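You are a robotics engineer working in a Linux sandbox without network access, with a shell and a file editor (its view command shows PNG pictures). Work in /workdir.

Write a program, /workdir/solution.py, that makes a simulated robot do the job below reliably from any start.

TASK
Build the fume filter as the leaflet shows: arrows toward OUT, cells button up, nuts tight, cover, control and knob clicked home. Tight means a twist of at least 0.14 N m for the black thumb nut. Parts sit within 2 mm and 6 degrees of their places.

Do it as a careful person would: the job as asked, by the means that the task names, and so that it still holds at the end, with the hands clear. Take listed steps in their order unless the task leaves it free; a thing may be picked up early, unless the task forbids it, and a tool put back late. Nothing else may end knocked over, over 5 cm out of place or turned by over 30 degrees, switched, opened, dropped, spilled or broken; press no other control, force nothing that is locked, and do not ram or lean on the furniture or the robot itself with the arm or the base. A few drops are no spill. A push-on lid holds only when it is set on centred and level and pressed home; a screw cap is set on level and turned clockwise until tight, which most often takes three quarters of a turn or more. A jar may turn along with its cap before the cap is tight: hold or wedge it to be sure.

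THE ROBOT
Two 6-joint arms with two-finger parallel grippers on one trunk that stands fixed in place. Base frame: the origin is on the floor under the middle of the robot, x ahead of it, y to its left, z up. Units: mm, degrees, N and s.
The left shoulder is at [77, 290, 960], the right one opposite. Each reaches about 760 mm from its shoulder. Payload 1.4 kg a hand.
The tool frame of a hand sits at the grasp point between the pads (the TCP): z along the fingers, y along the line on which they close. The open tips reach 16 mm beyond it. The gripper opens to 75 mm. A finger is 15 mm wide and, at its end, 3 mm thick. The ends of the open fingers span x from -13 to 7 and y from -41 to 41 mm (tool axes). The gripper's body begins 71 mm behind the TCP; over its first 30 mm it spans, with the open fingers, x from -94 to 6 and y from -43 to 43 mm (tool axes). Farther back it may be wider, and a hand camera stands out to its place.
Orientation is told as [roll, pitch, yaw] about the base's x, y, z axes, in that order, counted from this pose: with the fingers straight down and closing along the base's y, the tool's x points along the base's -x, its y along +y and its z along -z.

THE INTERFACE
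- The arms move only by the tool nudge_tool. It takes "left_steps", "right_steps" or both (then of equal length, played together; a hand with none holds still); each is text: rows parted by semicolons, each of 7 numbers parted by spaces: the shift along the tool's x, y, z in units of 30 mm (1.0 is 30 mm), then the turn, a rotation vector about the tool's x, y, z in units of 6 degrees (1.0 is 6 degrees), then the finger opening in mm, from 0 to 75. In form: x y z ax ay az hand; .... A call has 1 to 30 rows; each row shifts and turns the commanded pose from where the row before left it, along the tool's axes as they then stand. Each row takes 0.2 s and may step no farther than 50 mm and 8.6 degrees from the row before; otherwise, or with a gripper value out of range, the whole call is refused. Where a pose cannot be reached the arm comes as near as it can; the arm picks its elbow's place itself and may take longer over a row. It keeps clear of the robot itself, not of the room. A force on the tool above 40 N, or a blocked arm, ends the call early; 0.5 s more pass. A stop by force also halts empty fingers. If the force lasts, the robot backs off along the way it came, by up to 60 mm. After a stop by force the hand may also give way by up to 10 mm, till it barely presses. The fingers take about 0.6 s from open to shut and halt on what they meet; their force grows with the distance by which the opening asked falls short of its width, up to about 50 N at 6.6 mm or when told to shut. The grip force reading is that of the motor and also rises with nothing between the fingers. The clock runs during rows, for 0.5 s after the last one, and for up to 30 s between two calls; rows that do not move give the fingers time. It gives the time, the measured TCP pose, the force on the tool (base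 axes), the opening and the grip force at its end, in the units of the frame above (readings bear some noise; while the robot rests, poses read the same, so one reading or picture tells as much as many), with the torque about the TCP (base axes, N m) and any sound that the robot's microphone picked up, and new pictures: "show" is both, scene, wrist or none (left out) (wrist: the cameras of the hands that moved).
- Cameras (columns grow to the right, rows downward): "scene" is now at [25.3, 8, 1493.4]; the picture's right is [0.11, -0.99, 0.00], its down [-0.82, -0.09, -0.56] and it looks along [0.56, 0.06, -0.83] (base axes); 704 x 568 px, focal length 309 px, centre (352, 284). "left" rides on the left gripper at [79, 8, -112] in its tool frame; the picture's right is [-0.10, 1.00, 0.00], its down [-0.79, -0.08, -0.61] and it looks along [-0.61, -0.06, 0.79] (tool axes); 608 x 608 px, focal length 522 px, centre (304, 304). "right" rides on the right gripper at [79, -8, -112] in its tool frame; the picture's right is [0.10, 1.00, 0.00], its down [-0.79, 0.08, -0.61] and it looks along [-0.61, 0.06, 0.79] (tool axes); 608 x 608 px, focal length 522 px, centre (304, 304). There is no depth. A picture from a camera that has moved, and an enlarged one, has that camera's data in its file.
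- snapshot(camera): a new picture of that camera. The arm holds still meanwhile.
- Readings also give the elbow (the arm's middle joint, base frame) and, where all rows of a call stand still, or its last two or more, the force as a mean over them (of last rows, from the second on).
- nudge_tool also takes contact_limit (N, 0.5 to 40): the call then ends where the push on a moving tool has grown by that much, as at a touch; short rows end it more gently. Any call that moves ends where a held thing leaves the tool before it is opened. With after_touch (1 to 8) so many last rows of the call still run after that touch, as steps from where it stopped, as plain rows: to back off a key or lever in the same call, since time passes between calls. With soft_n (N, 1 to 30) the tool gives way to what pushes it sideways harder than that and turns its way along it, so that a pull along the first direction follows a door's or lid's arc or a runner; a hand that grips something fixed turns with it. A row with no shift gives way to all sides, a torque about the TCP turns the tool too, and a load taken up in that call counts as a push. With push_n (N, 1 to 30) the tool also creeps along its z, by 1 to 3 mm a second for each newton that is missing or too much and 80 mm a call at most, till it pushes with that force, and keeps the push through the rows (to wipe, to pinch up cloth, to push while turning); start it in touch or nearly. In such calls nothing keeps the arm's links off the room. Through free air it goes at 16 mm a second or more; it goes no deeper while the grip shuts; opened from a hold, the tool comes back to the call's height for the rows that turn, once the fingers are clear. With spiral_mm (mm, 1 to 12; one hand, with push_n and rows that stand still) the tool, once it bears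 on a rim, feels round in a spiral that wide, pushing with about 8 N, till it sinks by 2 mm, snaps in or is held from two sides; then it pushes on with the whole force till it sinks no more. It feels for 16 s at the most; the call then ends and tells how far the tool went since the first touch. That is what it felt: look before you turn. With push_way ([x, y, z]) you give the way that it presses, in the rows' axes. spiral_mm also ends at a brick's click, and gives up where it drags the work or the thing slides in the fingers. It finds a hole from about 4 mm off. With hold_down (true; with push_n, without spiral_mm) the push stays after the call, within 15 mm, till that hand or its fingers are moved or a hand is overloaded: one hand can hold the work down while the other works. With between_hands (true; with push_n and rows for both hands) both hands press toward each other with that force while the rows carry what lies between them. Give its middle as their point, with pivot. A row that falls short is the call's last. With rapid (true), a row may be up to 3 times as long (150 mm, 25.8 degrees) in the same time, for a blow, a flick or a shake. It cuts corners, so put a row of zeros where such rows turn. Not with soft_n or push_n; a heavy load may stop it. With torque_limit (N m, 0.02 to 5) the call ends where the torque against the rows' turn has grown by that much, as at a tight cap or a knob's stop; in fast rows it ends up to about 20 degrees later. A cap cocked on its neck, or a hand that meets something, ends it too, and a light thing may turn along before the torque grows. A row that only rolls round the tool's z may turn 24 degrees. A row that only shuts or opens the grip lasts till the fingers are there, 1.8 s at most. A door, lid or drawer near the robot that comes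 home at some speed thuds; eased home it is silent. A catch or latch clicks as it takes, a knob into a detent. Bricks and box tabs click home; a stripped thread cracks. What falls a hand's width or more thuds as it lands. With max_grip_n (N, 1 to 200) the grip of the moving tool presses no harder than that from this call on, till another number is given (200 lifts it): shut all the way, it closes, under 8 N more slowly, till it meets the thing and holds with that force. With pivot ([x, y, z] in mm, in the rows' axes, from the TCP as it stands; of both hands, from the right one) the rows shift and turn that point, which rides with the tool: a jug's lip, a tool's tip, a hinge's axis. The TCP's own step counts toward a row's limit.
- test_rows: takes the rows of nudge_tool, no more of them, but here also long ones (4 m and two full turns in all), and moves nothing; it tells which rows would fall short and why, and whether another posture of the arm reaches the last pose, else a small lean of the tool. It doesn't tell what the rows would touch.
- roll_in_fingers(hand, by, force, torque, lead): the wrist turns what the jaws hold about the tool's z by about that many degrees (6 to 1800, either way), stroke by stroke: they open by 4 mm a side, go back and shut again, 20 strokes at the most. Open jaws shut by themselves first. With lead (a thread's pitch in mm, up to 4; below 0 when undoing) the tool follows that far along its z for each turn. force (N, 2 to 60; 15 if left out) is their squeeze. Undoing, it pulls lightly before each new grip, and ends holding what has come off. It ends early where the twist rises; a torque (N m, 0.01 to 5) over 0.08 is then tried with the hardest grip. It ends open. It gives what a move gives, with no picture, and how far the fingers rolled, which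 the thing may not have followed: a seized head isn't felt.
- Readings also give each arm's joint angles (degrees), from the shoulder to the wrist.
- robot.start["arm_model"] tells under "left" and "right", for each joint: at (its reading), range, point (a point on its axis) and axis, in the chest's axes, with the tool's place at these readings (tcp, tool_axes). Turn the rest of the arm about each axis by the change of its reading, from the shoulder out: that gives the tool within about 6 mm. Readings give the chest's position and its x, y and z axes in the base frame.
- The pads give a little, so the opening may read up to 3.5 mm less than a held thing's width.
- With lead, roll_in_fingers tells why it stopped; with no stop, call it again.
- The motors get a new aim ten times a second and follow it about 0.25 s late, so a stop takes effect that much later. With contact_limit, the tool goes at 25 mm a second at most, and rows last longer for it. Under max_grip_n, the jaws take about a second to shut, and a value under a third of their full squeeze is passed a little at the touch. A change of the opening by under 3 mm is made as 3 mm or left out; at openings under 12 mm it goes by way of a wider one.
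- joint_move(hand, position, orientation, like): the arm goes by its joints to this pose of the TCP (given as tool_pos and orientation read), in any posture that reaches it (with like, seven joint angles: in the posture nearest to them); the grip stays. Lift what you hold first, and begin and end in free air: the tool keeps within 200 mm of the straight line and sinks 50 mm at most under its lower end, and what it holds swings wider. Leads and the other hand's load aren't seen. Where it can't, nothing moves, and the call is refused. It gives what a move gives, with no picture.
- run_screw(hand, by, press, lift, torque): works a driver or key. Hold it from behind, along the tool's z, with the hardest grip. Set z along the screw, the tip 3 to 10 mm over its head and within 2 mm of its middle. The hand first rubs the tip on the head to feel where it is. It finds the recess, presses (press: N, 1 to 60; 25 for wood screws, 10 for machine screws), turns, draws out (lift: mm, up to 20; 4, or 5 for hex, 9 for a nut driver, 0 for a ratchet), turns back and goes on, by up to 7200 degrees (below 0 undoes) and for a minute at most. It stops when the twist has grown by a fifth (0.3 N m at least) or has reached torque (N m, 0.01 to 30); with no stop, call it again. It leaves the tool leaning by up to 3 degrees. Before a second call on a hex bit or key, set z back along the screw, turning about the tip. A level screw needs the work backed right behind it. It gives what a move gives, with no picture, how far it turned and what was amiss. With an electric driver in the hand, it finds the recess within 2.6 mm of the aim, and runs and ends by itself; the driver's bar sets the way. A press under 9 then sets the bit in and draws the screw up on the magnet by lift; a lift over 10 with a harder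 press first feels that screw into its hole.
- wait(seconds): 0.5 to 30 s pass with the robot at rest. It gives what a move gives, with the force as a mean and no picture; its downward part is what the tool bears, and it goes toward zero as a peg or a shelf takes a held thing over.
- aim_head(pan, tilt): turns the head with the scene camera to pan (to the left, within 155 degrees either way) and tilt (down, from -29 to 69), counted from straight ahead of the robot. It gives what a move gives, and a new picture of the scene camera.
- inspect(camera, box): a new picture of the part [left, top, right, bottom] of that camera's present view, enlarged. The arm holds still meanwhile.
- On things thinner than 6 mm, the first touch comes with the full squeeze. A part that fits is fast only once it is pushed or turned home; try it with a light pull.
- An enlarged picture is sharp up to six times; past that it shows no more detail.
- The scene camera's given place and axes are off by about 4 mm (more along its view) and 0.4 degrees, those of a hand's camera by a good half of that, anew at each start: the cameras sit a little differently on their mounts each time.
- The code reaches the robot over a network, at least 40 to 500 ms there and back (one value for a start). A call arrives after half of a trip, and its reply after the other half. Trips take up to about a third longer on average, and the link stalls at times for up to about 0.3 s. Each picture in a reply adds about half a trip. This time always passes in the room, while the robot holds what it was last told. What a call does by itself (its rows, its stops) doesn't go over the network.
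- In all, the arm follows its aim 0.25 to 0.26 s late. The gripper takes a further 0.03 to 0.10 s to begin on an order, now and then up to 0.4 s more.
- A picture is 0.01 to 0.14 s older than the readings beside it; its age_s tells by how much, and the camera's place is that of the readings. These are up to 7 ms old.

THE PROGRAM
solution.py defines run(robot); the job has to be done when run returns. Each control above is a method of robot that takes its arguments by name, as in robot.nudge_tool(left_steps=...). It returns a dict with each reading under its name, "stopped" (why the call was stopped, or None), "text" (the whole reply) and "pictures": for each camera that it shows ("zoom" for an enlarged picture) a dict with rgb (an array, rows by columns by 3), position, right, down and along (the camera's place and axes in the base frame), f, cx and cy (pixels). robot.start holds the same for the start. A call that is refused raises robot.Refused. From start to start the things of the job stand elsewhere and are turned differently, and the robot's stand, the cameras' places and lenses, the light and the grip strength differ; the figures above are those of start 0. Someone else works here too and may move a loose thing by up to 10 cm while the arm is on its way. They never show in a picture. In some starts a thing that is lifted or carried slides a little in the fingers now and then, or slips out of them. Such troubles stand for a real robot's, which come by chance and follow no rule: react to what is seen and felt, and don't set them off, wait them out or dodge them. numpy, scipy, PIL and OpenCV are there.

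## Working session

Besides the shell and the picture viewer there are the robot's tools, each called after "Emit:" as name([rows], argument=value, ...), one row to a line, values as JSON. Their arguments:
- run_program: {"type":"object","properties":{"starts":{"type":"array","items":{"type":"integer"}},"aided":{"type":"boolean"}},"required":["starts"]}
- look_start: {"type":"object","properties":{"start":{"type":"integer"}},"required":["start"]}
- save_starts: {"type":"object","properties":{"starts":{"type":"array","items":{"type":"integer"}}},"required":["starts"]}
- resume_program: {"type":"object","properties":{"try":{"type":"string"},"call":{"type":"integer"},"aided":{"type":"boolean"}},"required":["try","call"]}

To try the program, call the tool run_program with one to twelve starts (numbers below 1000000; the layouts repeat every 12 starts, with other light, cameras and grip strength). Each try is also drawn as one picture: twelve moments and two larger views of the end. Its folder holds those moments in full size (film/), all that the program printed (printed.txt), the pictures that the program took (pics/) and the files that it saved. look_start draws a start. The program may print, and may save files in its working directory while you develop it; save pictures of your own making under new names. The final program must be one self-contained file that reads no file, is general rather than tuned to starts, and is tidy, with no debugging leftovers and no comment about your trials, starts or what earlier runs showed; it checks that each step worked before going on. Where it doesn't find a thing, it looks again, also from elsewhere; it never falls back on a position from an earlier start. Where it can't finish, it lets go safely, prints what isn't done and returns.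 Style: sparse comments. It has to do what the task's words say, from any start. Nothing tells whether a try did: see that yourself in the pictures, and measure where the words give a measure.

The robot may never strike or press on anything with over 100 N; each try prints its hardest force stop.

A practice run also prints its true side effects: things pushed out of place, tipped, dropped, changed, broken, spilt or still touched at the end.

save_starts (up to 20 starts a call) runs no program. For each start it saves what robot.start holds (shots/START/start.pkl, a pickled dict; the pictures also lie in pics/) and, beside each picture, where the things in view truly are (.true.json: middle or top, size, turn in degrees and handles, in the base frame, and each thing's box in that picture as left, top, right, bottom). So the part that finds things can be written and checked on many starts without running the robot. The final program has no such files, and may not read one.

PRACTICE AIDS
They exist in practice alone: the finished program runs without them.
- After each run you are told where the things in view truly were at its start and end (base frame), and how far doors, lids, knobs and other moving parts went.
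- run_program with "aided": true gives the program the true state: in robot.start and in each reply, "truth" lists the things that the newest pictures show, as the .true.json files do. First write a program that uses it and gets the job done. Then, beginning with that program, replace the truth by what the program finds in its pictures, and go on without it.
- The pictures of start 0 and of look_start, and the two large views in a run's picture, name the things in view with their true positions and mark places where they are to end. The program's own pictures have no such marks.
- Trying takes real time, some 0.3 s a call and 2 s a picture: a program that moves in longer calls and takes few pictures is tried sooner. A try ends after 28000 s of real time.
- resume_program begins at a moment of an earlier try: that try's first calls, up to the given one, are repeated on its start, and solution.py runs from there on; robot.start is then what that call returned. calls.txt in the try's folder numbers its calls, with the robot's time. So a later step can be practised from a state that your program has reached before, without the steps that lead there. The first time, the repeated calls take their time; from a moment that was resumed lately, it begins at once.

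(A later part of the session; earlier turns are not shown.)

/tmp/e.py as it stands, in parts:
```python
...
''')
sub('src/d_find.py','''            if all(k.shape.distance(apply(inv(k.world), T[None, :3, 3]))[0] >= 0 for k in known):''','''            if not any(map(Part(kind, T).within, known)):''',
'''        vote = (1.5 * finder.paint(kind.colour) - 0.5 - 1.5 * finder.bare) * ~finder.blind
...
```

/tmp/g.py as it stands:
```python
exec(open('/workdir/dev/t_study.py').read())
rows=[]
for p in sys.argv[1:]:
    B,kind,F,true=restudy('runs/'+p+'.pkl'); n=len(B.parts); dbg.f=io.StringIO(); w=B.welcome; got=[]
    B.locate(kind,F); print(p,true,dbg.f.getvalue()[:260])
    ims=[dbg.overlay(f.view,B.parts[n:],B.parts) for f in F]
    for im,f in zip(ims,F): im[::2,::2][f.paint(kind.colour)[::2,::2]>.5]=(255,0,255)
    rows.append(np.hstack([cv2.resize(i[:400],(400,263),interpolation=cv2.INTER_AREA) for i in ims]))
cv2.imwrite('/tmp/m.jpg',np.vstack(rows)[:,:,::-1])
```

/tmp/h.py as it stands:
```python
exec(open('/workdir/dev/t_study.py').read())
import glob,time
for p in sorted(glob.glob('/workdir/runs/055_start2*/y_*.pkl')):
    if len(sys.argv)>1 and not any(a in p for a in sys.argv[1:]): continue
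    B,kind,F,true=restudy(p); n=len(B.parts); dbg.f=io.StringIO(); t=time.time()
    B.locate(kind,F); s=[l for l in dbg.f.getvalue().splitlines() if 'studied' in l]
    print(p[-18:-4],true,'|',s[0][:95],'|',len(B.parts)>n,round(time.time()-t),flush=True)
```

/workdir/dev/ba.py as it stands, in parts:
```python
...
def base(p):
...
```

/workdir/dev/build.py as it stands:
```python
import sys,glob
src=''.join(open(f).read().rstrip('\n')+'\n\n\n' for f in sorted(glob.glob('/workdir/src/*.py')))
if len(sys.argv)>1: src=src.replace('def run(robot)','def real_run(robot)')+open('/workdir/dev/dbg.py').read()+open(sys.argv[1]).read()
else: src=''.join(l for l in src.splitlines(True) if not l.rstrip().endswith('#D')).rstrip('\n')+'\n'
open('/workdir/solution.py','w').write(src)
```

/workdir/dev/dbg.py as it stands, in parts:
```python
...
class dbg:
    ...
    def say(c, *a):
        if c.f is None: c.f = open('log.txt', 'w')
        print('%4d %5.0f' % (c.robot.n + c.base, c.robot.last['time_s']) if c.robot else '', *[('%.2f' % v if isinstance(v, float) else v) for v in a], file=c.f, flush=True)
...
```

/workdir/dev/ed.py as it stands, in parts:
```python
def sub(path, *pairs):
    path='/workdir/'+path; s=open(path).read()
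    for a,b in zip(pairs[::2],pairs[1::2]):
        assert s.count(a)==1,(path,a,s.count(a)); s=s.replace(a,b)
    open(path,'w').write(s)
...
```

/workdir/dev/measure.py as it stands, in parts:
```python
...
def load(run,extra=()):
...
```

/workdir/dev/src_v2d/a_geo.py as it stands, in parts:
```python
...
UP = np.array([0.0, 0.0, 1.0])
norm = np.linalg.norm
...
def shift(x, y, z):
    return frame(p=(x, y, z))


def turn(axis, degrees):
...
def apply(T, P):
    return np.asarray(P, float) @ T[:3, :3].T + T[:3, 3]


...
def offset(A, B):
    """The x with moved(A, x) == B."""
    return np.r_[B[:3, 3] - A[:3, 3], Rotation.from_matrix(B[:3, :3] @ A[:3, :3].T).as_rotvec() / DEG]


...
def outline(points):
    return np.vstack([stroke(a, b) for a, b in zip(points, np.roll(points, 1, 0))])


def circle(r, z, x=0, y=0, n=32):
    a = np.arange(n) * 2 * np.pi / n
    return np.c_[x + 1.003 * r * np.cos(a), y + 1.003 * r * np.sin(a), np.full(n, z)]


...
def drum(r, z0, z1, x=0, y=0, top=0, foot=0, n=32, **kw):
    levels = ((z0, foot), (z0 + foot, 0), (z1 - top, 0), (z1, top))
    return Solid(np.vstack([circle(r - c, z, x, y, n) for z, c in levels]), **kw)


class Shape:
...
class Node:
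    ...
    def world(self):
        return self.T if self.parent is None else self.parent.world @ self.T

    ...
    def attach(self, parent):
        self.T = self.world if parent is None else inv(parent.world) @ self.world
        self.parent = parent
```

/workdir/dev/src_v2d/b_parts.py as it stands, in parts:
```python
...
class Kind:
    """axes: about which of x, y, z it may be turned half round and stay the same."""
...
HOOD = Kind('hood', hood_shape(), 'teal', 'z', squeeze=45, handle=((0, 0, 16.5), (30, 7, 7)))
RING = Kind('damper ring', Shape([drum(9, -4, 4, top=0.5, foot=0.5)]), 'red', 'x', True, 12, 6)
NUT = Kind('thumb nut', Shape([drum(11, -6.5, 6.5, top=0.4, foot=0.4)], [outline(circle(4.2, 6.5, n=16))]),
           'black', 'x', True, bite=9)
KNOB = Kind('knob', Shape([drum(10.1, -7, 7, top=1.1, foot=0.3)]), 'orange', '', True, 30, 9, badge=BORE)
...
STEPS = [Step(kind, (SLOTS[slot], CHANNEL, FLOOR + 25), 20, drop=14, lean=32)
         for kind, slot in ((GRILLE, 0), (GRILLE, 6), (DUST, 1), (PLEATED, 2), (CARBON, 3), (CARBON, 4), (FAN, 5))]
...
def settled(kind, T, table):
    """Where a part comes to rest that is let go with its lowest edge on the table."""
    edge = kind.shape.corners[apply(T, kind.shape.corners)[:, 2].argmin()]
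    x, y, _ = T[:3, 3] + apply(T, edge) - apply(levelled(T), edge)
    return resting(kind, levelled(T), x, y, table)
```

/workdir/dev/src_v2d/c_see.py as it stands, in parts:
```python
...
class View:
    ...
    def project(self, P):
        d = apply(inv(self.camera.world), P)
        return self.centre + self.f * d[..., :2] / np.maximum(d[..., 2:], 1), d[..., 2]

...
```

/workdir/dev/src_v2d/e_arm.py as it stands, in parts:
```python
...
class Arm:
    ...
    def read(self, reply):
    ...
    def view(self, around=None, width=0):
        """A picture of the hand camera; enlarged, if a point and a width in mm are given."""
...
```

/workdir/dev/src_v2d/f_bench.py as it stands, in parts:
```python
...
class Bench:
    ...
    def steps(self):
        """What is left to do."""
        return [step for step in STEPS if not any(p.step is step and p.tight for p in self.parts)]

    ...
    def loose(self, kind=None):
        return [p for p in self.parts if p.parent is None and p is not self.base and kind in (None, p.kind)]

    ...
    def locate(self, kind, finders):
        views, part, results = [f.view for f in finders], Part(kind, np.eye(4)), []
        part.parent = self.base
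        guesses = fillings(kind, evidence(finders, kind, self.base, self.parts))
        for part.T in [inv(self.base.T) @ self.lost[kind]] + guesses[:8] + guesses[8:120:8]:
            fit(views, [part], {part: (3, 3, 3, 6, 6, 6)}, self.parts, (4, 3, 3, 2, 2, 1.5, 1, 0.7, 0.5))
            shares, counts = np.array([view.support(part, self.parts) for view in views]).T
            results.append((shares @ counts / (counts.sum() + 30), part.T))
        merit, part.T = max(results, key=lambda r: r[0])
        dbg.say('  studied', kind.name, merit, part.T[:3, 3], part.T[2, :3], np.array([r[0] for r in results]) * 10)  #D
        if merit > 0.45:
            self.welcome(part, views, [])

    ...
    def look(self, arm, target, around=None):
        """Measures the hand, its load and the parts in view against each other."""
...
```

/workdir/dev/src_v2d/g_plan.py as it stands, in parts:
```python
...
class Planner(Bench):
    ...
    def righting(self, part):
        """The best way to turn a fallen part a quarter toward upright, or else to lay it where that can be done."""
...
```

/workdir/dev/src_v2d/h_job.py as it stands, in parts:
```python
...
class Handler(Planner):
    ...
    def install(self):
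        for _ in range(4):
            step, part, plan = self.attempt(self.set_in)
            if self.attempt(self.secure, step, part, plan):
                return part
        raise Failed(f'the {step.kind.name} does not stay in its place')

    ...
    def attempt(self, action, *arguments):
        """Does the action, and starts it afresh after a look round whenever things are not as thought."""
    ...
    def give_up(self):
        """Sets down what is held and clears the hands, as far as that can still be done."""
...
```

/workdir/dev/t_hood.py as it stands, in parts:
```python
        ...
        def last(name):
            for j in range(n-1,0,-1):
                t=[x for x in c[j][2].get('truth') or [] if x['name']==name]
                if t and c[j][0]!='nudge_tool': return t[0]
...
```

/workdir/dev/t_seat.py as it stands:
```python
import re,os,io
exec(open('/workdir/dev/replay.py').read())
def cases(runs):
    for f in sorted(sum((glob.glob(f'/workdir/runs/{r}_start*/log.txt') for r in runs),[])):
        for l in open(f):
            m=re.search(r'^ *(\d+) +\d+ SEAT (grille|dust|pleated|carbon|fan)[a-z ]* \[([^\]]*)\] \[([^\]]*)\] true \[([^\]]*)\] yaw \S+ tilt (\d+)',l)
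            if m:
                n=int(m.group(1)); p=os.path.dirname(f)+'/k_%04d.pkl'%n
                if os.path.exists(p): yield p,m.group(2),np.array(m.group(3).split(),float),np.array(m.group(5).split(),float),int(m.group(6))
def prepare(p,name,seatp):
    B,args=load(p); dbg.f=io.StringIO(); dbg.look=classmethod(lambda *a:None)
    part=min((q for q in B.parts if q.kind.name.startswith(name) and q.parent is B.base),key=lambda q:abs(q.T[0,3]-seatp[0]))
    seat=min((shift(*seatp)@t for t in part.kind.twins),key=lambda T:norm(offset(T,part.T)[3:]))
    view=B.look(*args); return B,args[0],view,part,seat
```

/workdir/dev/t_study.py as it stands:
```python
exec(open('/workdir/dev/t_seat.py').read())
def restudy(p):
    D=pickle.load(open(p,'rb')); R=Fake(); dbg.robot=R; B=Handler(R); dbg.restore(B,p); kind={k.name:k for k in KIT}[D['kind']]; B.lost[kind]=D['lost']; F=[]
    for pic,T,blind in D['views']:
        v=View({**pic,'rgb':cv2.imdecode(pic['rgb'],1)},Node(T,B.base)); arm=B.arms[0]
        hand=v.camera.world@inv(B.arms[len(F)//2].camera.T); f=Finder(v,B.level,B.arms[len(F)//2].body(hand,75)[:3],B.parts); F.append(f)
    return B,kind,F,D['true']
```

```bash
cd /workdir; sed -i 's/if not any(map(Part(kind, T).within, known)):/if not any(map(part.within, known)):/' /tmp/e.py; python /tmp/e.py; python dev/build.py dev/x9.py; cat dev/replay.py | head -8
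sed -i 's/B.locate(kind,F)/B.locate(next((s for s in STEPS if s.kind is kind and not any(p.step is s for p in B.parts)),None) or next(s for s in STEPS if s.kind is kind),F)/' /tmp/h.py /tmp/g.py; timeout 570 python /tmp/h.py
```

```text
# exec this; B,args=load('runs/x/k_0108.pkl'); B.look(*args)
import sys,pickle,json,time,glob; sys.path.insert(0,'/workdir/dev')
for f in sorted(glob.glob('/workdir/src/*.py')): exec(open(f).read())
exec(open('/workdir/dev/dbg.py').read())
START=pickle.load(open('/workdir/shots/0/start.pkl','rb'))
class Fake:
    Refused=KeyError; start=START; n=0; last={'time_s':0}; truth=None
    def nxt(s,**k): return {'pictures':{c:{**p,'rgb':cv2.imdecode(p['rgb'],1)} for c,p in s.shots.pop(0).items()}}
tart204/y_0477 [([46.0, -39.0, 22.0], 90)] |  477     0   studied speed control 0.53 [ 45.5 -43.6  21.1] [ 0.3 -1.   0. ] | True 6
tart204/y_0563 [([46.0, -39.0, 22.0], 90)] |  563     0   studied speed control 0.53 [ 45.5 -43.6  21.1] [ 0.3 -1.   0. ] | True 6
tart204/y_0649 [([46.0, -39.0, 22.0], 90)] |  649     0   studied speed control 0.54 [ 45.5 -43.6  21. ] [ 0.3 -1.   0. ] | True 6
tart204/y_0688 [([45.0, -39.0, 18.0], 90)] |  688     0   studied speed control 0.55 [ 44.2 -44.2  17.3] [ 0. -1.  0.] | True 5
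tart204/y_0868 [([-2.0, 36.0, 72.0], 30)] |  868     0   studied thumb nut 0.61 [-1.9 36.  71.5] [-0.  -0.5  0.9] | True 5
tart205/y_0310 [([-45.0, 14.0, 15.0], 90), ([-29.0, -46.0, 24.0], 0)] |  310     0   studied cell 0.61 [-44.2  14.2  14.8] [-1.   0.1  0. ] | True 6
tart205/y_0364 [] |  364     0   studied speed control 0.41 [ 42.1 -38.6  24.4] [-0.7 -0.7 -0. ] | False 6
tart205/y_0450 [] |  450     0   studied speed control 0.39 [ 42.4 -38.7  24.2] [-0.7 -0.7  0. ] | False 6
tart205/y_0536 [] |  536     0   studied speed control 0.39 [ 42.3 -38.7  24.3] [0.7 0.7 0. ] | False 6
tart205/y_0622 [] |  622     0   studied speed control 0.40 [ 42.4 -38.7  24.3] [-0.7 -0.7  0. ] | False 6
tart205/y_0928 [([-0.0, 52.0, 81.0], 0)] |  928     0   studied thumb nut 0.39 [-47.2 -25.7  20.8] [-0.7 -0.7  0.1] | False 5
tart205/y_1015 [([-0.0, 52.0, 81.0], 0)] | 1015     0   studied thumb nut 0.45 [-53.8 -26.1  15.9] [-1.  -0.2  0. ] | False 5
tart205/y_1102 [([-0.0, 52.0, 81.0], 0)] | 1102     0   studied thumb nut 0.34 [-50.2 -26.1  16.2] [0.8 0.6 0. ] | False 5
tart205/y_1191 [([-0.0, 52.0, 81.0], 0)] | 1191     0   studied thumb nut 0.41 [-44.6 -25.8  23.1] [ 1.  -0.1  0.1] | False 5
tart209/y_0233 [([-45.0, -22.0, 36.0], 52), ([-29.0, -47.0, 24.0], 0)] |  233     0   studied cell 0.67 [-44.8 -22.6  35.3] [ 0.8 -0.   0.6] | True 6
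tart214/y_0231 [([-22.0, -39.0, 30.0], 69)] |  231     0   studied cell 0.65 [-22.7 -39.9  29.4] [-0.3 -0.9  0.4] | True 6
tart214/y_0329 [([23.0, 15.0, 47.0], 4)] |  329     0   studied hood 0.53 [22.4 15.5 47.7] [ 0.  -0.1  1. ] | True 10
tart214/y_0495 [([-1.0, 52.0, 65.0], 0)] |  495     0   studied damper ring 0.17 [17.3 53.9 59.3] [-1.   0.1 -0.1] | False 5
tart214/y_0654 [([17.0, 29.0, 67.0], 180)] |  654     0   studied thumb nut 0.63 [16.2 29.6 66.7] [-0.  0.  1.] | True 5
tart214/y_0718 [([0.0, 52.0, 81.0], 0), ([21.0, 29.0, 67.0], 180)] |  718     0   studied thumb nut 0.62 [20.9 29.2 66.6] [ 0.  -0.1  1. ] | True 5
tart214/y_0817 [([0.0, 52.0, 81.0], 0), ([1.0, -33.0, 75.0], 180)] |  817     0   studied thumb nut 0.62 [  0.2 -32.7  74.3] [0. 0. 1.] | True 5
tart214/y_0918 [([0.0, 52.0, 81.0], 0), ([0.0, -32.0, 75.0], 180)] |  918     0   studied thumb nut 0.30 [-50.3 -25.8  16.8] [-0.9 -0.3  0. ] | False 6
tart214/y_1070 [([0.0, 52.0, 81.0], 0), ([2.0, -33.0, 75.0], 180)] | 1070     0   studied thumb nut 0.62 [  0.9 -33.2  74.3] [-0.  0.  1.] | True 6
tart214/y_1217 [] | 1217     0   studied knob 0.30 [ 37.1 -43.5  28. ] [-0.2  0.9  0.3] | False 5
tart214/y_1366 [] | 1366     0   studied knob 0.27 [ 37.1 -42.7  28.3] [0.9 0.2 0.3] | False 4
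tart214/y_1515 [] | 1515     0   studied knob 0.15 [ 22.8 -45.6  52.4] [ 0.1 -0.1 -1. ] | False 4
tart214/y_1664 [] | 1664     0   studied knob 0.26 [ 37.2 -44.3  27.9] [0.9 0.1 0.3] | False 4
```

```bash
cd /workdir; cat > /tmp/e.py <<'EOF'
exec(open('/workdir/dev/ed.py').read())
sub('src/f_bench.py','''        near = [shift(x, 0, z) @ step.seat for x in (0, -22, 22) for z in (0, 22)]
''','''        near = [shift(x, 0, z) @ step.seat for x in (0, -22, 22) for z in (-5, 8, 22)]
''','if merit > 0.45:\n            self.welcome','if merit > 0.48:\n            self.welcome')
EOF
python /tmp/e.py; timeout 300 python /tmp/h.py 214/y_0918 214/y_0329 214/y_0495; python dev/build.py dev/x9.py
```

```text
tart214/y_0329 [([23.0, 15.0, 47.0], 4)] |  329     0   studied hood 0.53 [22.4 15.5 47.7] [ 0.  -0.1  1. ] | True 10
tart214/y_0495 [([-1.0, 52.0, 65.0], 0)] |  495     0   studied damper ring 0.17 [17.4 53.8 59.4] [-1.  -0.  -0.1] | False 5
tart214/y_0918 [([0.0, 52.0, 81.0], 0), ([0.0, -32.0, 75.0], 180)] |  918     0   studied thumb nut 0.30 [-50.3 -25.8  16.8] [-0.9 -0.3  0. ] | False 5
```

```bash
cd /workdir; cat > /tmp/i.py <<'EOF'
exec(open('/workdir/dev/t_study.py').read())
B,kind,F,true=restudy('/workdir/runs/055_start214/y_0918.pkl')
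for p in B.parts: print(p.kind.name,p.T[:3,3].round(),p.parent is not None,p.step is not None, p.seat is not None)
EOF
python /tmp/i.py; sed -n '/^ *81[0-9] /,/^ *93[0-9] /p' runs/055_start214/log.txt | grep -v " look \| settle" | cut -c1-190 | head -50
```

```text
base [427. -56. 731.] False False False
cell cover [ 408. -243.  743.] False False False
pleated filter [581. 400. 756.] False False False
dust filter [421. 215. 756.] False False False
carbon cartridge [457. 299. 756.] False False False
carbon cartridge [596. 251. 756.] False False False
knob [ 454. -288.  738.] False False False
cell [426. 161. 748.] False False False
damper ring [-0. 51. 65.] True True True
speed control [ 44. -46.  16.] True True True
fan [575. 297. 756.] False False False
grille [447. 376. 756.] False False False
grille [680. 145. 756.] False False False
thumb nut [ 0. 52. 81.] True True True
hood [-0. 10. 50.] True True True
damper ring [ -0. -32.  65.] True True True
 817  1530 STUDY thumb nut [([0.0, 52.0, 81.0], 0), ([1.0, -33.0, 75.0], 180)]
 817  1530   fillings [2.5 2.4 2.4 2.2]
 817  1530   studied thumb nut 0.64 [  0.2 -32.7  74.3] [ 0. -0.  1.] [6.4 3.  2.9 3.1 2.9 3.1 2.7 2.7 3.  2.7 2.3 3.1 2.4 2.6 1.8 2.9 2.9 2.2 1.9 1.5 5.7 5.9 3.3]
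 817  1530 fetch thumb nut [  0.2 -32.7  74.3] right 0.65 22.07 0.62
 823  1546  landed [ 1.2  0.4  0.9  0.2 -0.  -0.2] 0.64
 824  1548  take thumb nut [ 1.1  0.7  1.   0.2 -0.  -0.2]
 826  1552  gap 21.10 22.07 15.80
 834  1561  landed [-1.4  1.5 -0.3  0.6 -1.1  0.4] 2.18
 840  1569  landed [ 0.2 -0.2 -0.4  0.4 -0.7 -0. ] 0.55
 840  1569 CHANGED the ring is not seen on its post
 862  1604   base? 0 0.66 [ 0.7 -0.3 -0.   0.1  0.  -0.1]
 863  1604 audit [('dampe', 0.96, 38.0)]
 863  1604 survey level 731.06 missing ['cell'] real 1236
 863  1604 TILTED [('battery cell', [-23.0, -40.0, 30.0], 78)]
 863  1604 fetch thumb nut [ 485.2 -184.   737.6] right 0.23 22.07 0.00
 869  1618  landed [ 0.8  0.7  1.4  0.1 -0.1 -0. ] 0.56
 870  1620  take thumb nut [ 0.5  1.1  1.4  0.1 -0.1 -0. ]
 872  1624  gap 21.30 22.07 16.90
 880  1635  landed [ 0.6 -1.3  1.2  0.8 -1.1 -0.3] 1.61
 886  1643  landed [ 0.8  0.4 -0.4  0.4 -0.6  0.1] 1.25
 886  1643 MARK lined
 888  1647    down [ 0.9  0.4 -1.6  0.4 -0.7  0.1] [-0.1  1.4  0.6 -0.7 -0.5 -0.5] [-0.24, -0.03, 1.9]
 889  1649    press 5.00 [-1.  -0.1 -4.3] [-1.14, -0.65, 5.45]
 896  1658    sits 0.79 [-0.  -0.  -5.1  0.3  0.1 -0. ] 0.70
 896  1658 SEAT thumb nut [  0.  -32.   80.6] [ 1.5 -0.8 -0.9  0.1 -0.1 -0. ] true [  0.2 -31.8  75. ] yaw 110.00 tilt 180 [809.0, 822.0] real 1288
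 896  1658 NOT HOME thumb nut
 903  1666   base? 0 0.62 [-0.6  1.  -0.   0.  -0.  -0.1]
 903  1666 survey level 731.06 missing ['cell', 'thumb nut'] real 1297
 903  1666 TILTED [('battery cell', [-23.0, -40.0, 30.0], 78)]
 918  1702 STUDY thumb nut [([0.0, 52.0, 81.0], 0), ([0.0, -32.0, 75.0], 180)]
 918  1702   fillings [2.4 2.4 2.4 2.1]
 918  1702   studied thumb nut 0.63 [ -0.3 -32.2  74.1] [0. 0. 1.] [6.2 2.6 2.6 2.6 2.4 2.7 2.4 2.4 2.  2.8 2.4 2.5 2.6 1.3 2.3 2.2 1.8 2.2 1.8 1.2 6.3 2.5 1. ]
 918  1702 fetch thumb nut [ -0.3 -32.2  74.1] right 0.63 22.07 2.23
 924  1717  landed [-0.3  1.7  1.7  0.1  0.   0.1] 0.97
 926  1721  take thumb nut [-0.3  1.5 -0.3  0.1 -0.   0.1]
 928  1724  gap 21.10 22.07 17.30
```

```bash
cd /workdir; grep -h "SEAT thumb nut" runs/*/log.txt | grep -v "tilt [0-9] " | cut -c1-200; echo; grep -h "SEAT thumb nut" runs/*/log.txt | wc -l; grep -H "SEAT thumb nut" runs/055*/log.txt | cut -c1-200; echo; grep -H "SEAT damper" runs/*/log.txt | grep -v "tilt [0-9] " | cut -c1-200; sed -n '/^ *93[0-9] /,/^ *112[0-9] /p' runs/055_start214/log.txt | grep  "down\|SEAT\|press\|DROP\|TILTED" | cut -c1-190
```

```text
 846  1830 SEAT thumb nut [ 0.  52.  80.6] [ 0.9  0.3 -0.2  0.   0.2  0. ] true [-2.4 35.5 72. ] yaw 139.00 tilt 30 [798.0, 825.0] real 1082
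 632  1181 SEAT thumb nut [ 0.  52.  80.6] [ 1.  -0.7 -0.2  0.1 -0.   0. ] true [17.5 29.4 67. ] yaw 69.00 tilt 180 [801.0, 814.0] real 847
 795  1486 SEAT thumb nut [  0.  -32.   80.6] [ 1.8 -1.3 -0.8  0.1 -0.1  0. ] true [  0.8 -32.5  75. ] yaw 133.00 tilt 180 [809.0, 822.0] real 1128
 896  1658 SEAT thumb nut [  0.  -32.   80.6] [ 1.5 -0.8 -0.9  0.1 -0.1 -0. ] true [  0.2 -31.8  75. ] yaw 110.00 tilt 180 [809.0, 822.0] real 1288
 985  1810 SEAT thumb nut [  0.  -32.   80.6] [-1.   0.   0.3 -0.1 -0.   0. ] true [  1.5 -33.3  75. ] yaw 88.00 tilt 180 [809.0, 822.0] real 1423
1096  2026 SEAT thumb nut [  0.  -32.   80.6] [-1.2  0.2  0.4 -0.1 -0.1 -0. ] true [  0.8 -32.5  75. ] yaw 103.00 tilt 180 [809.0, 822.0] real 1585

181
runs/055_start204/log.txt: 846  1830 SEAT thumb nut [ 0.  52.  80.6] [ 0.9  0.3 -0.2  0.   0.2  0. ] true [-2.4 35.5 72. ] yaw 139.00 tilt 30 [798.0, 825.0] real 1082
runs/055_start204/log.txt: 956  2075 SEAT thumb nut [ 0.  52.  80.6] [-0.2  0.3 -1.1 -0.2 -0.   0. ] true [ 0.8 52.4 81. ] yaw 277.00 tilt 0 [814.0, 827.0] real 1249
runs/055_start204/log.txt: 978  2117 SEAT thumb nut [  0.  -32.   80.6] [-0.   0.4 -0.4 -0.1  0.1 -0. ] true [  0.7 -31.2  81. ] yaw -23.00 tilt 0 [814.0, 827.0] real 1272
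runs/055_start205/log.txt: 845  1790 SEAT thumb nut [ 0.  52.  80.6] [ 0.1 -0.1 -0.6 -0.1  0.   0. ] true [-0.3 51.7 81. ] yaw 33.00 tilt 0 [814.0, 827.0] real 985
runs/055_start205/log.txt: 905  1908 SEAT thumb nut [  0.  -32.   80.6] [ 0.2  0.8 -0.2  0.1  0.   0. ] true [-0.3 51.7 81. ] yaw 33.00 tilt 0 [814.0, 827.0] real 1052
runs/055_start214/log.txt: 632  1181 SEAT thumb nut [ 0.  52.  80.6] [ 1.  -0.7 -0.2  0.1 -0.   0. ] true [17.5 29.4 67. ] yaw 69.00 tilt 180 [801.0, 814.0] real 847
runs/055_start214/log.txt: 695  1298 SEAT thumb nut [ 0.  52.  80.6] [-0.1 -0.2 -0.3  0.1  0.   0. ] true [ 0.2 51.6 81. ] yaw 42.00 tilt 0 [814.0, 827.0] real 947
runs/055_start214/log.txt: 795  1486 SEAT thumb nut [  0.  -32.   80.6] [ 1.8 -1.3 -0.8  0.1 -0.1  0. ] true [  0.8 -32.5  75. ] yaw 133.00 tilt 180 [809.0, 822.0] real 1128
runs/055_start214/log.txt: 896  1658 SEAT thumb nut [  0.  -32.   80.6] [ 1.5 -0.8 -0.9  0.1 -0.1 -0. ] true [  0.2 -31.8  75. ] yaw 110.00 tilt 180 [809.0, 822.0] real 1288
runs/055_start214/log.txt: 985  1810 SEAT thumb nut [  0.  -32.   80.6] [-1.   0.   0.3 -0.1 -0.   0. ] true [  1.5 -33.3  75. ] yaw 88.00 tilt 180 [809.0, 822.0] real 1423
runs/055_start214/log.txt:1096  2026 SEAT thumb nut [  0.  -32.   80.6] [-1.2  0.2  0.4 -0.1 -0.1 -0. ] true [  0.8 -32.5  75. ] yaw 103.00 tilt 180 [809.0, 822.0] real 1585

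runs/043_start120/log.txt:1177  2339 SEAT damper ring [  0. -32.  65.] [-1.5  5.3  7.8 -4.8  1.6 -0.1] true [ -1.3 -24.   70. ] yaw 175.00 tilt 90 [798.0, 821.0] real 1557
 977  1800    down [ 0.4  0.8  0.8  0.2 -0.6  0.1] [-0.1  1.6  0.4 -0.4 -0.6 -0.5] [-0.03, -0.21, 1.61]
 978  1801    press 5.00 [-1.1 -0.8 -6.2] [2.39, 2.46, 5.8]
 985  1810 SEAT thumb nut [  0.  -32.   80.6] [-1.   0.   0.3 -0.1 -0.   0. ] true [  1.5 -33.3  75. ] yaw 88.00 tilt 180 [809.0, 822.0] real 1423
1055  1944 TILTED [('battery cell', [-23.0, -40.0, 30.0], 78)]
1088  2015    down [-0.   0.7  0.9  0.3 -1.3  0.3] [-0.1  1.3  0.4 -0.5 -0.5 -0.5] [-0.17, 0.04, 1.99]
1089  2017    press 5.00 [-0.7 -1.3 -7.4] [2.16, 2.08, 6.52]
1096  2026 SEAT thumb nut [  0.  -32.   80.6] [-1.2  0.2  0.4 -0.1 -0.1 -0. ] true [  0.8 -32.5  75. ] yaw 103.00 tilt 180 [809.0, 822.0] real 1585
1100  2034 TILTED [('battery cell', [-23.0, -40.0, 30.0], 78)]
```

```bash
cd /workdir; cat > /tmp/i.py <<'EOF'
exec(open('/workdir/dev/t_study.py').read())
rows=[]
for p,pos in (('055_start214/y_0654',(16.2,29.6,66.7)),('055_start214/y_0718',(20.9,29.2,66.6)),('055_start204/y_0868',(-1.9,36,71.5)),('055_start214/y_0718',(0,52,81))):
    B,kind,F,true=restudy('/workdir/runs/'+p+'.pkl'); r=[]
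    for f in F:
        u=f.view.project(apply(B.base.world,np.array(pos)))[0].astype(int)
        im=cv2.getRectSubPix(f.view.rgb,(100,100),(float(u[0]),float(u[1])))
        r.append(cv2.resize((255*(im/255.)**.6).astype(np.uint8),(300,300),interpolation=cv2.INTER_CUBIC))
    rows.append(np.hstack(r))
# upright nuts on the table
r=[]
for k in sorted(glob.glob('/workdir/runs/055_start205/k_*.pkl')):
    B,args=load(k)
    if len(args)>1 and args[1] is not None and args[1].kind is NUT and args[1].parent is None:
        dbg.f=io.StringIO(); dbg.look=classmethod(lambda *a:None)
        try: v=B.look(*args)
        except Exception: continue
        u=v.project(args[1].world[:3,3])[0]
        im=cv2.getRectSubPix(v.rgb,(100,100),(float(u[0]),float(u[1])))
        r.append(cv2.resize((255*(im/255.)**.6).astype(np.uint8),(300,300),interpolation=cv2.INTER_CUBIC))
        if len(r)==4: break
rows.append(np.hstack((r*4)[:4]))
cv2.imwrite('/tmp/m.jpg',np.vstack(rows)[:,:,::-1])
EOF
python /tmp/i.py
```

```text
(no output)
```

View /tmp/m.jpg

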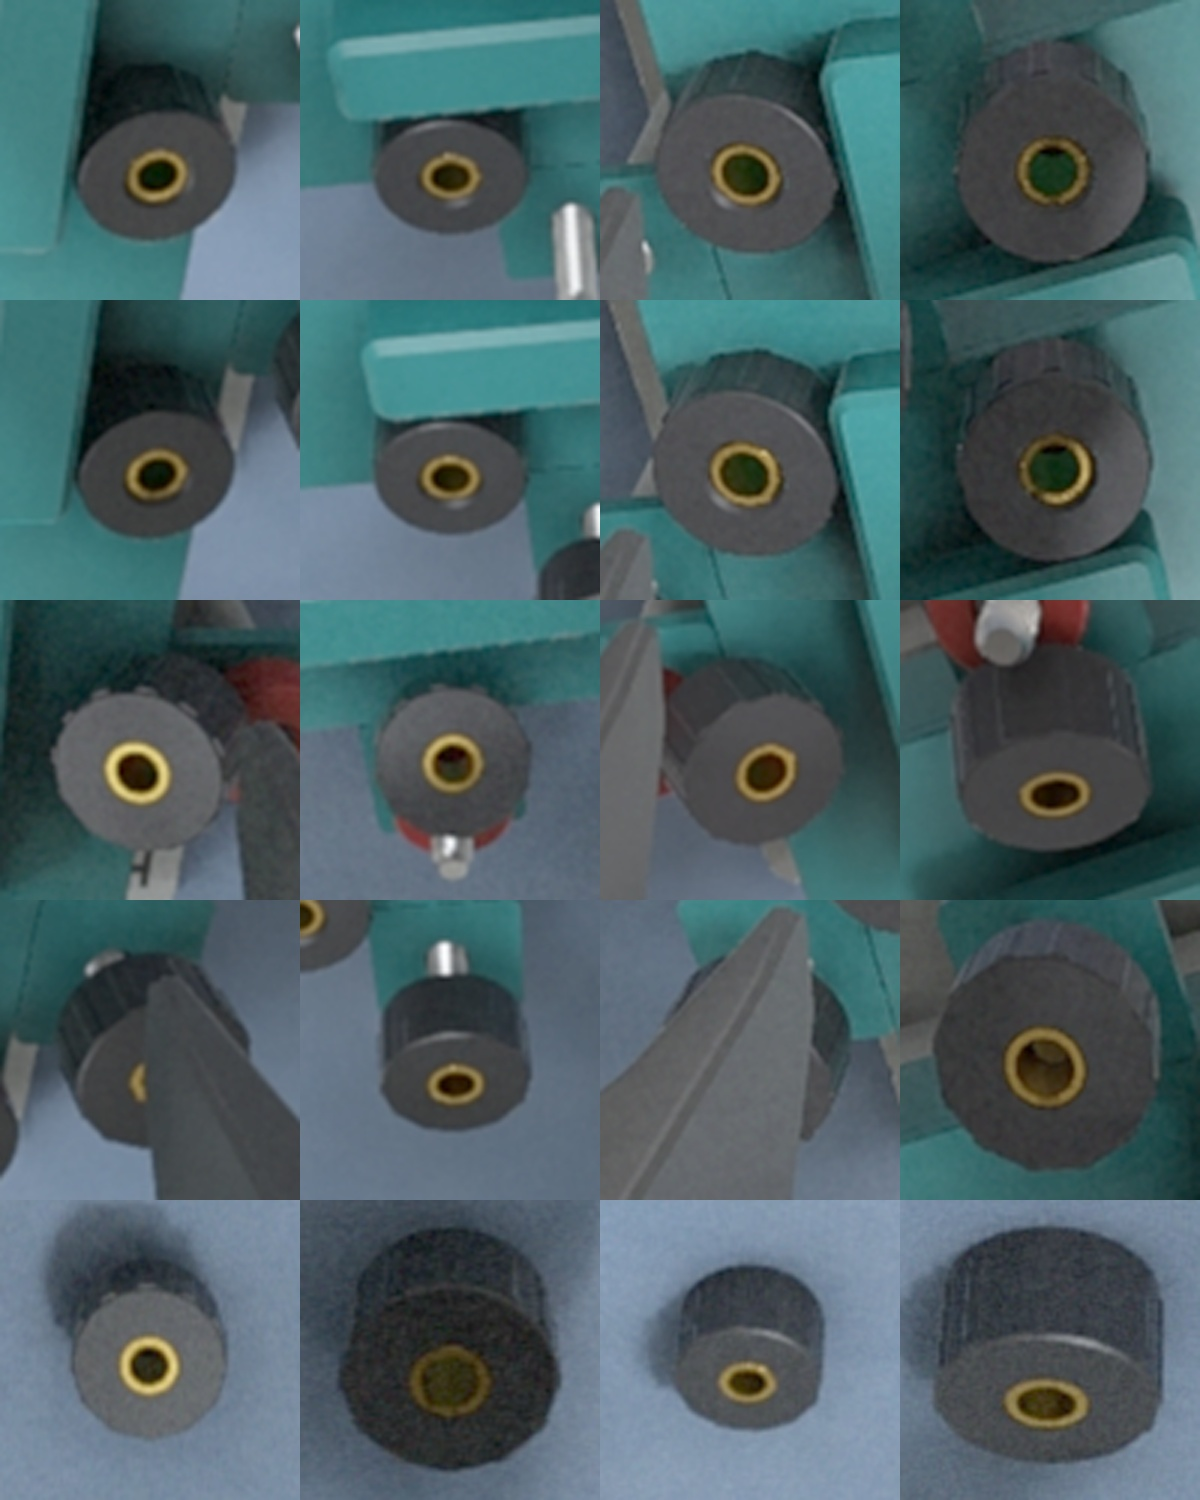

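```bash
cd /workdir; cat > /tmp/e.py <<'EOF'
exec(open('/workdir/dev/ed.py').read())
sub('src/b_parts.py','''NUT = Kind('thumb nut', Shape([drum(11, -6.5, 6.5, top=0.4, foot=0.4)], [outline(circle(4.2, 6.5, n=16))]),
           'black', 'x', True, bite=9)''','''NUT = Kind('thumb nut', Shape([drum(11, -6.5, 6.5, top=0.4, foot=0.4)],
                              [outline(circle(4.2, z, n=16)) for z in (6.5, -6.5)]), 'black', '', True, bite=9)''')
sub('src/f_bench.py','''        dbg.say('  studied', part.kind.name,''','''        if part.kind is NUT:  # its faces look alike, but on its head it slides down past the thread
            miss = offset(step.seat, part.T)
            if (part.T[2, 2] > 0) == (norm(miss[:2]) < 4 and miss[2] < -3):
                part.T = part.T @ turn(0, 180)
        dbg.say('  studied', part.kind.name,''')
EOF
python /tmp/e.py; cat dev/x1.py; cat > dev/x11.py <<'EOF'

def go(robot):
    """Nut harness: the program is told that the nuts lie on their heads, so it truly turns them over."""
    B = Handler(robot)
    STEPS[:] = [s for s in STEPS if s.kind in (HOOD, RING, NUT)]
    B.attempt(B.begin)
    while B.steps and robot.last['time_s'] < 2600:
        step = B.steps[0]
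        if step.kind is NUT:
            for p in B.loose(NUT):
                if p.T[2, 2] > 0.9: p.T = p.T @ turn(0, 180)
        try:
            part = B.install()
            if part.kind is NUT: B.attempt(B.tighten, part)
            dbg.say('DONE', step.kind.name)
        except Failed as e:
            dbg.say('GAVE UP', step.kind.name, e); print('gave up', step.kind.name, e)
            B.give_up(); break
    print(B.doubts)
EOF
python dev/build.py dev/x11.py; cat > /tmp/i.py <<'EOF'
exec(open('/workdir/dev/t_study.py').read())
B,kind,F,true=restudy('/workdir/runs/055_start214/y_0918.pkl'); dbg.f=io.StringIO()
B.map_table=None
step=[s for s in STEPS if s.kind is NUT][1]
B.locate(step,F); print(dbg.f.getvalue())
p=B.parts[-1]; print(p.kind.name,p.T.round(1))
t=time.time(); plan=B.righting(p); print(plan and (plan.cost,plan.T.round(1),plan.arm.side,plan.grasp.T.round(2)),time.time()-t)
if plan:
    p.attach(None); p.T=settled(NUT,plan.T,B.level); plan=B.righting(p); print(plan and (plan.cost,plan.T.round(1),plan.arm.side))
    p.T=settled(NUT,plan.T,B.level); plan=B.righting(p) if p.T[2,2]<.7 else None; print(plan and (plan.cost,plan.T.round(1),plan.arm.side))
EOF
python /tmp/i.py
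```

```text
def go(robot):
    real_run(robot)
 918     0   fillings [2.1 2.1 2.  1. ]
 918     0   studied thumb nut 0.63 [ -0.3 -32.1  74.1] [ 0.  0. -1.]

thumb nut [[  0.1  -1.   -0.   -0.3]
 [ -1.   -0.1  -0.  -32.1]
 [  0.    0.   -1.   74.1]
 [  0.    0.    0.    1. ]]
(np.float64(13.706387742152419), array([[  0.1,  -0.9,   0.3, 425. ],
       [ -0.2,  -0.3,  -0.9, 445. ],
       [  1. ,   0. ,  -0.2, 743.2],
       [  0. ,   0. ,   0. ,   1. ]]), 'left', array([[  0.8,   0. ,  -0.6,   6.5],
       [ -0. ,   1. ,   0. ,  -0. ],
       [  0.6,   0. ,   0.8, -14.6],
       [  0. ,   0. ,   0. ,   1. ]])) 2.333466053009033
(np.float64(11.779914002040456), array([[ -0.3,  -0.9,   0.1, 425. ],
       [  0.9,  -0.3,  -0.4, 445. ],
       [  0.4,  -0. ,   0.9, 741.4],
       [  0. ,   0. ,   0. ,   1. ]]), 'left')
None
```

```bash
cd /workdir; python dev/build.py dev/x11.py; tail -22 solution.py
```

```text
    try: go(robot)
    except Exception: dbg.say(traceback.format_exc()); print(traceback.format_exc()[-300:])
    finally: pickle.dump(robot.calls, open('calls.pkl', 'wb'))

def go(robot):
    """Nut harness: the program is told that the nuts lie on their heads, so it truly turns them over."""
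    B = Handler(robot)
    STEPS[:] = [s for s in STEPS if s.kind in (HOOD, RING, NUT)]
    B.attempt(B.begin)
    while B.steps and robot.last['time_s'] < 2600:
        step = B.steps[0]
        if step.kind is NUT:
            for p in B.loose(NUT):
                if p.T[2, 2] > 0.9: p.T = p.T @ turn(0, 180)
        try:
            part = B.install()
            if part.kind is NUT: B.attempt(B.tighten, part)
            dbg.say('DONE', step.kind.name)
        except Failed as e:
            dbg.say('GAVE UP', step.kind.name, e); print('gave up', step.kind.name, e)
            B.give_up(); break
    print(B.doubts)
```

Emit:
run_program(starts=[215,218], aided=true)

```text
start 215: the program ran to its end; ended at 898 s after 589 calls; force stops 0; side effects: none; picture: runs/056_start215/film.png
truly, at the start (base frame, mm): filter base middle [549.0, 42.0, 780.0], turned -100.0 degrees; filter grille middle [384.0, 236.0, 765.0], turned -52.0 degrees; dust filter middle [458.0, 254.0, 765.0], turned -90.0 degrees; pleated filter middle [556.0, 356.0, 765.0], turned -94.0 degrees; carbon cartridge middle [579.0, 277.0, 765.0], turned -102.0 degrees; carbon cartridge middle [516.0, 173.0, 765.0], turned -93.0 degrees; filter fan middle [646.0, 162.0, 765.0], turned -114.0 degrees; filter grille middle [691.0, 238.0, 765.0], turned -84.0 degrees; filter hood middle [647.0, -264.0, 764.0], turned -122.0 degrees; battery cell middle [435.0, 32.0, 758.0], turned -80.0 degrees; damper ring middle [503.0, -179.0, 744.0], turned -74.0 degrees; battery cell middle [448.0, 163.0, 758.0], turned -110.0 degrees; black thumb nut middle [535.0, -266.0, 747.0], turned -85.0 degrees; black thumb nut middle [493.0, -276.0, 747.0], turned -73.0 degrees; cell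 cover middle [418.0, -332.0, 752.0], turned -54.0 degrees; speed control middle [458.0, -195.0, 755.0], turned -86.0 degrees
truly, at the end (base frame, mm): filter base middle [435.0, -60.0, 780.0], turned -134.0 degrees; filter grille middle [384.0, 236.0, 765.0], turned -52.0 degrees; dust filter middle [458.0, 254.0, 765.0], turned -90.0 degrees; pleated filter middle [556.0, 356.0, 765.0], turned -94.0 degrees; carbon cartridge middle [579.0, 277.0, 765.0], turned -102.0 degrees; carbon cartridge middle [516.0, 173.0, 765.0], turned -93.0 degrees; filter fan middle [646.0, 162.0, 765.0], turned -114.0 degrees; filter grille middle [691.0, 238.0, 765.0], turned -84.0 degrees; filter hood middle [443.0, -67.0, 790.0], turned -134.0 degrees; damper ring middle [413.0, -37.0, 805.0], turned -61.0 degrees; battery cell middle [415.0, 119.0, 758.0], turned -20.0 degrees; damper ring middle [471.0, -96.0, 805.0], turned -56.0 degrees; battery cell middle [448.0, 163.0, 758.0], turned -110.0 degrees; black thumb nut middle [535.0, -213.0, 751.0], turned -147.0 degrees; black thumb nut middle [493.0, -276.0, 747.0], turned -73.0 degrees; cell cover middle [418.0, -332.0, 752.0], turned -54.0 degrees
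gave up thumb nut the thumb nut cannot be brought to its place
[]

start 218: the program ran to its end; ended at 893 s after 535 calls; force stops 0; side effects: none; picture: runs/056_start218/film.png
truly, at the start (base frame, mm): filter base middle [559.0, 47.0, 780.0], turned -99.0 degrees; filter grille middle [500.0, 342.0, 765.0], turned -66.0 degrees; dust filter middle [570.0, 190.0, 765.0], turned -121.0 degrees; pleated filter middle [601.0, 322.0, 765.0], turned -121.0 degrees; carbon cartridge middle [391.0, 270.0, 765.0], turned -58.0 degrees; carbon cartridge middle [669.0, 209.0, 765.0], turned -75.0 degrees; filter fan middle [560.0, 258.0, 765.0], turned -56.0 degrees; filter grille middle [650.0, 163.0, 765.0], turned -103.0 degrees; filter hood middle [621.0, -162.0, 764.0], turned -96.0 degrees; damper ring middle [520.0, -99.0, 744.0], turned -92.0 degrees; battery cell middle [386.0, 54.0, 758.0], turned -75.0 degrees; damper ring middle [517.0, -172.0, 744.0], turned -114.0 degrees; battery cell middle [401.0, 99.0, 758.0], turned -72.0 degrees; black thumb nut middle [643.0, -320.0, 747.0], turned -113.0 degrees; cell cover middle [444.0, -223.0, 752.0], turned -106.0 degrees; speed control middle [435.0, -79.0, 755.0], turned -82.0 degrees
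truly, at the end (base frame, mm): filter base middle [427.0, -60.0, 780.0], turned -134.0 degrees; filter grille middle [500.0, 342.0, 765.0], turned -66.0 degrees; dust filter middle [570.0, 190.0, 765.0], turned -121.0 degrees; pleated filter middle [601.0, 322.0, 765.0], turned -121.0 degrees; carbon cartridge middle [391.0, 270.0, 765.0], turned -58.0 degrees; carbon cartridge middle [669.0, 209.0, 765.0], turned -75.0 degrees; filter fan middle [560.0, 258.0, 765.0], turned -56.0 degrees; filter grille middle [650.0, 163.0, 765.0], turned -103.0 degrees; filter hood middle [433.0, -66.0, 790.0], turned -135.0 degrees; damper ring middle [463.0, -96.0, 805.0], turned -31.0 degrees; battery cell middle [386.0, 54.0, 758.0], turned -75.0 degrees; damper ring middle [405.0, -37.0, 805.0], turned -96.0 degrees; battery cell middle [401.0, 99.0, 758.0], turned -72.0 degrees; black thumb nut middle [515.0, -169.0, 751.0], turned -148.0 degrees; black thumb nut middle [553.0, -314.0, 747.0], turned -124.0 degrees; cell cover middle [444.0, -223.0, 752.0], turned -106.0 degrees
gave up thumb nut the thumb nut cannot be brought to its place
[]
```

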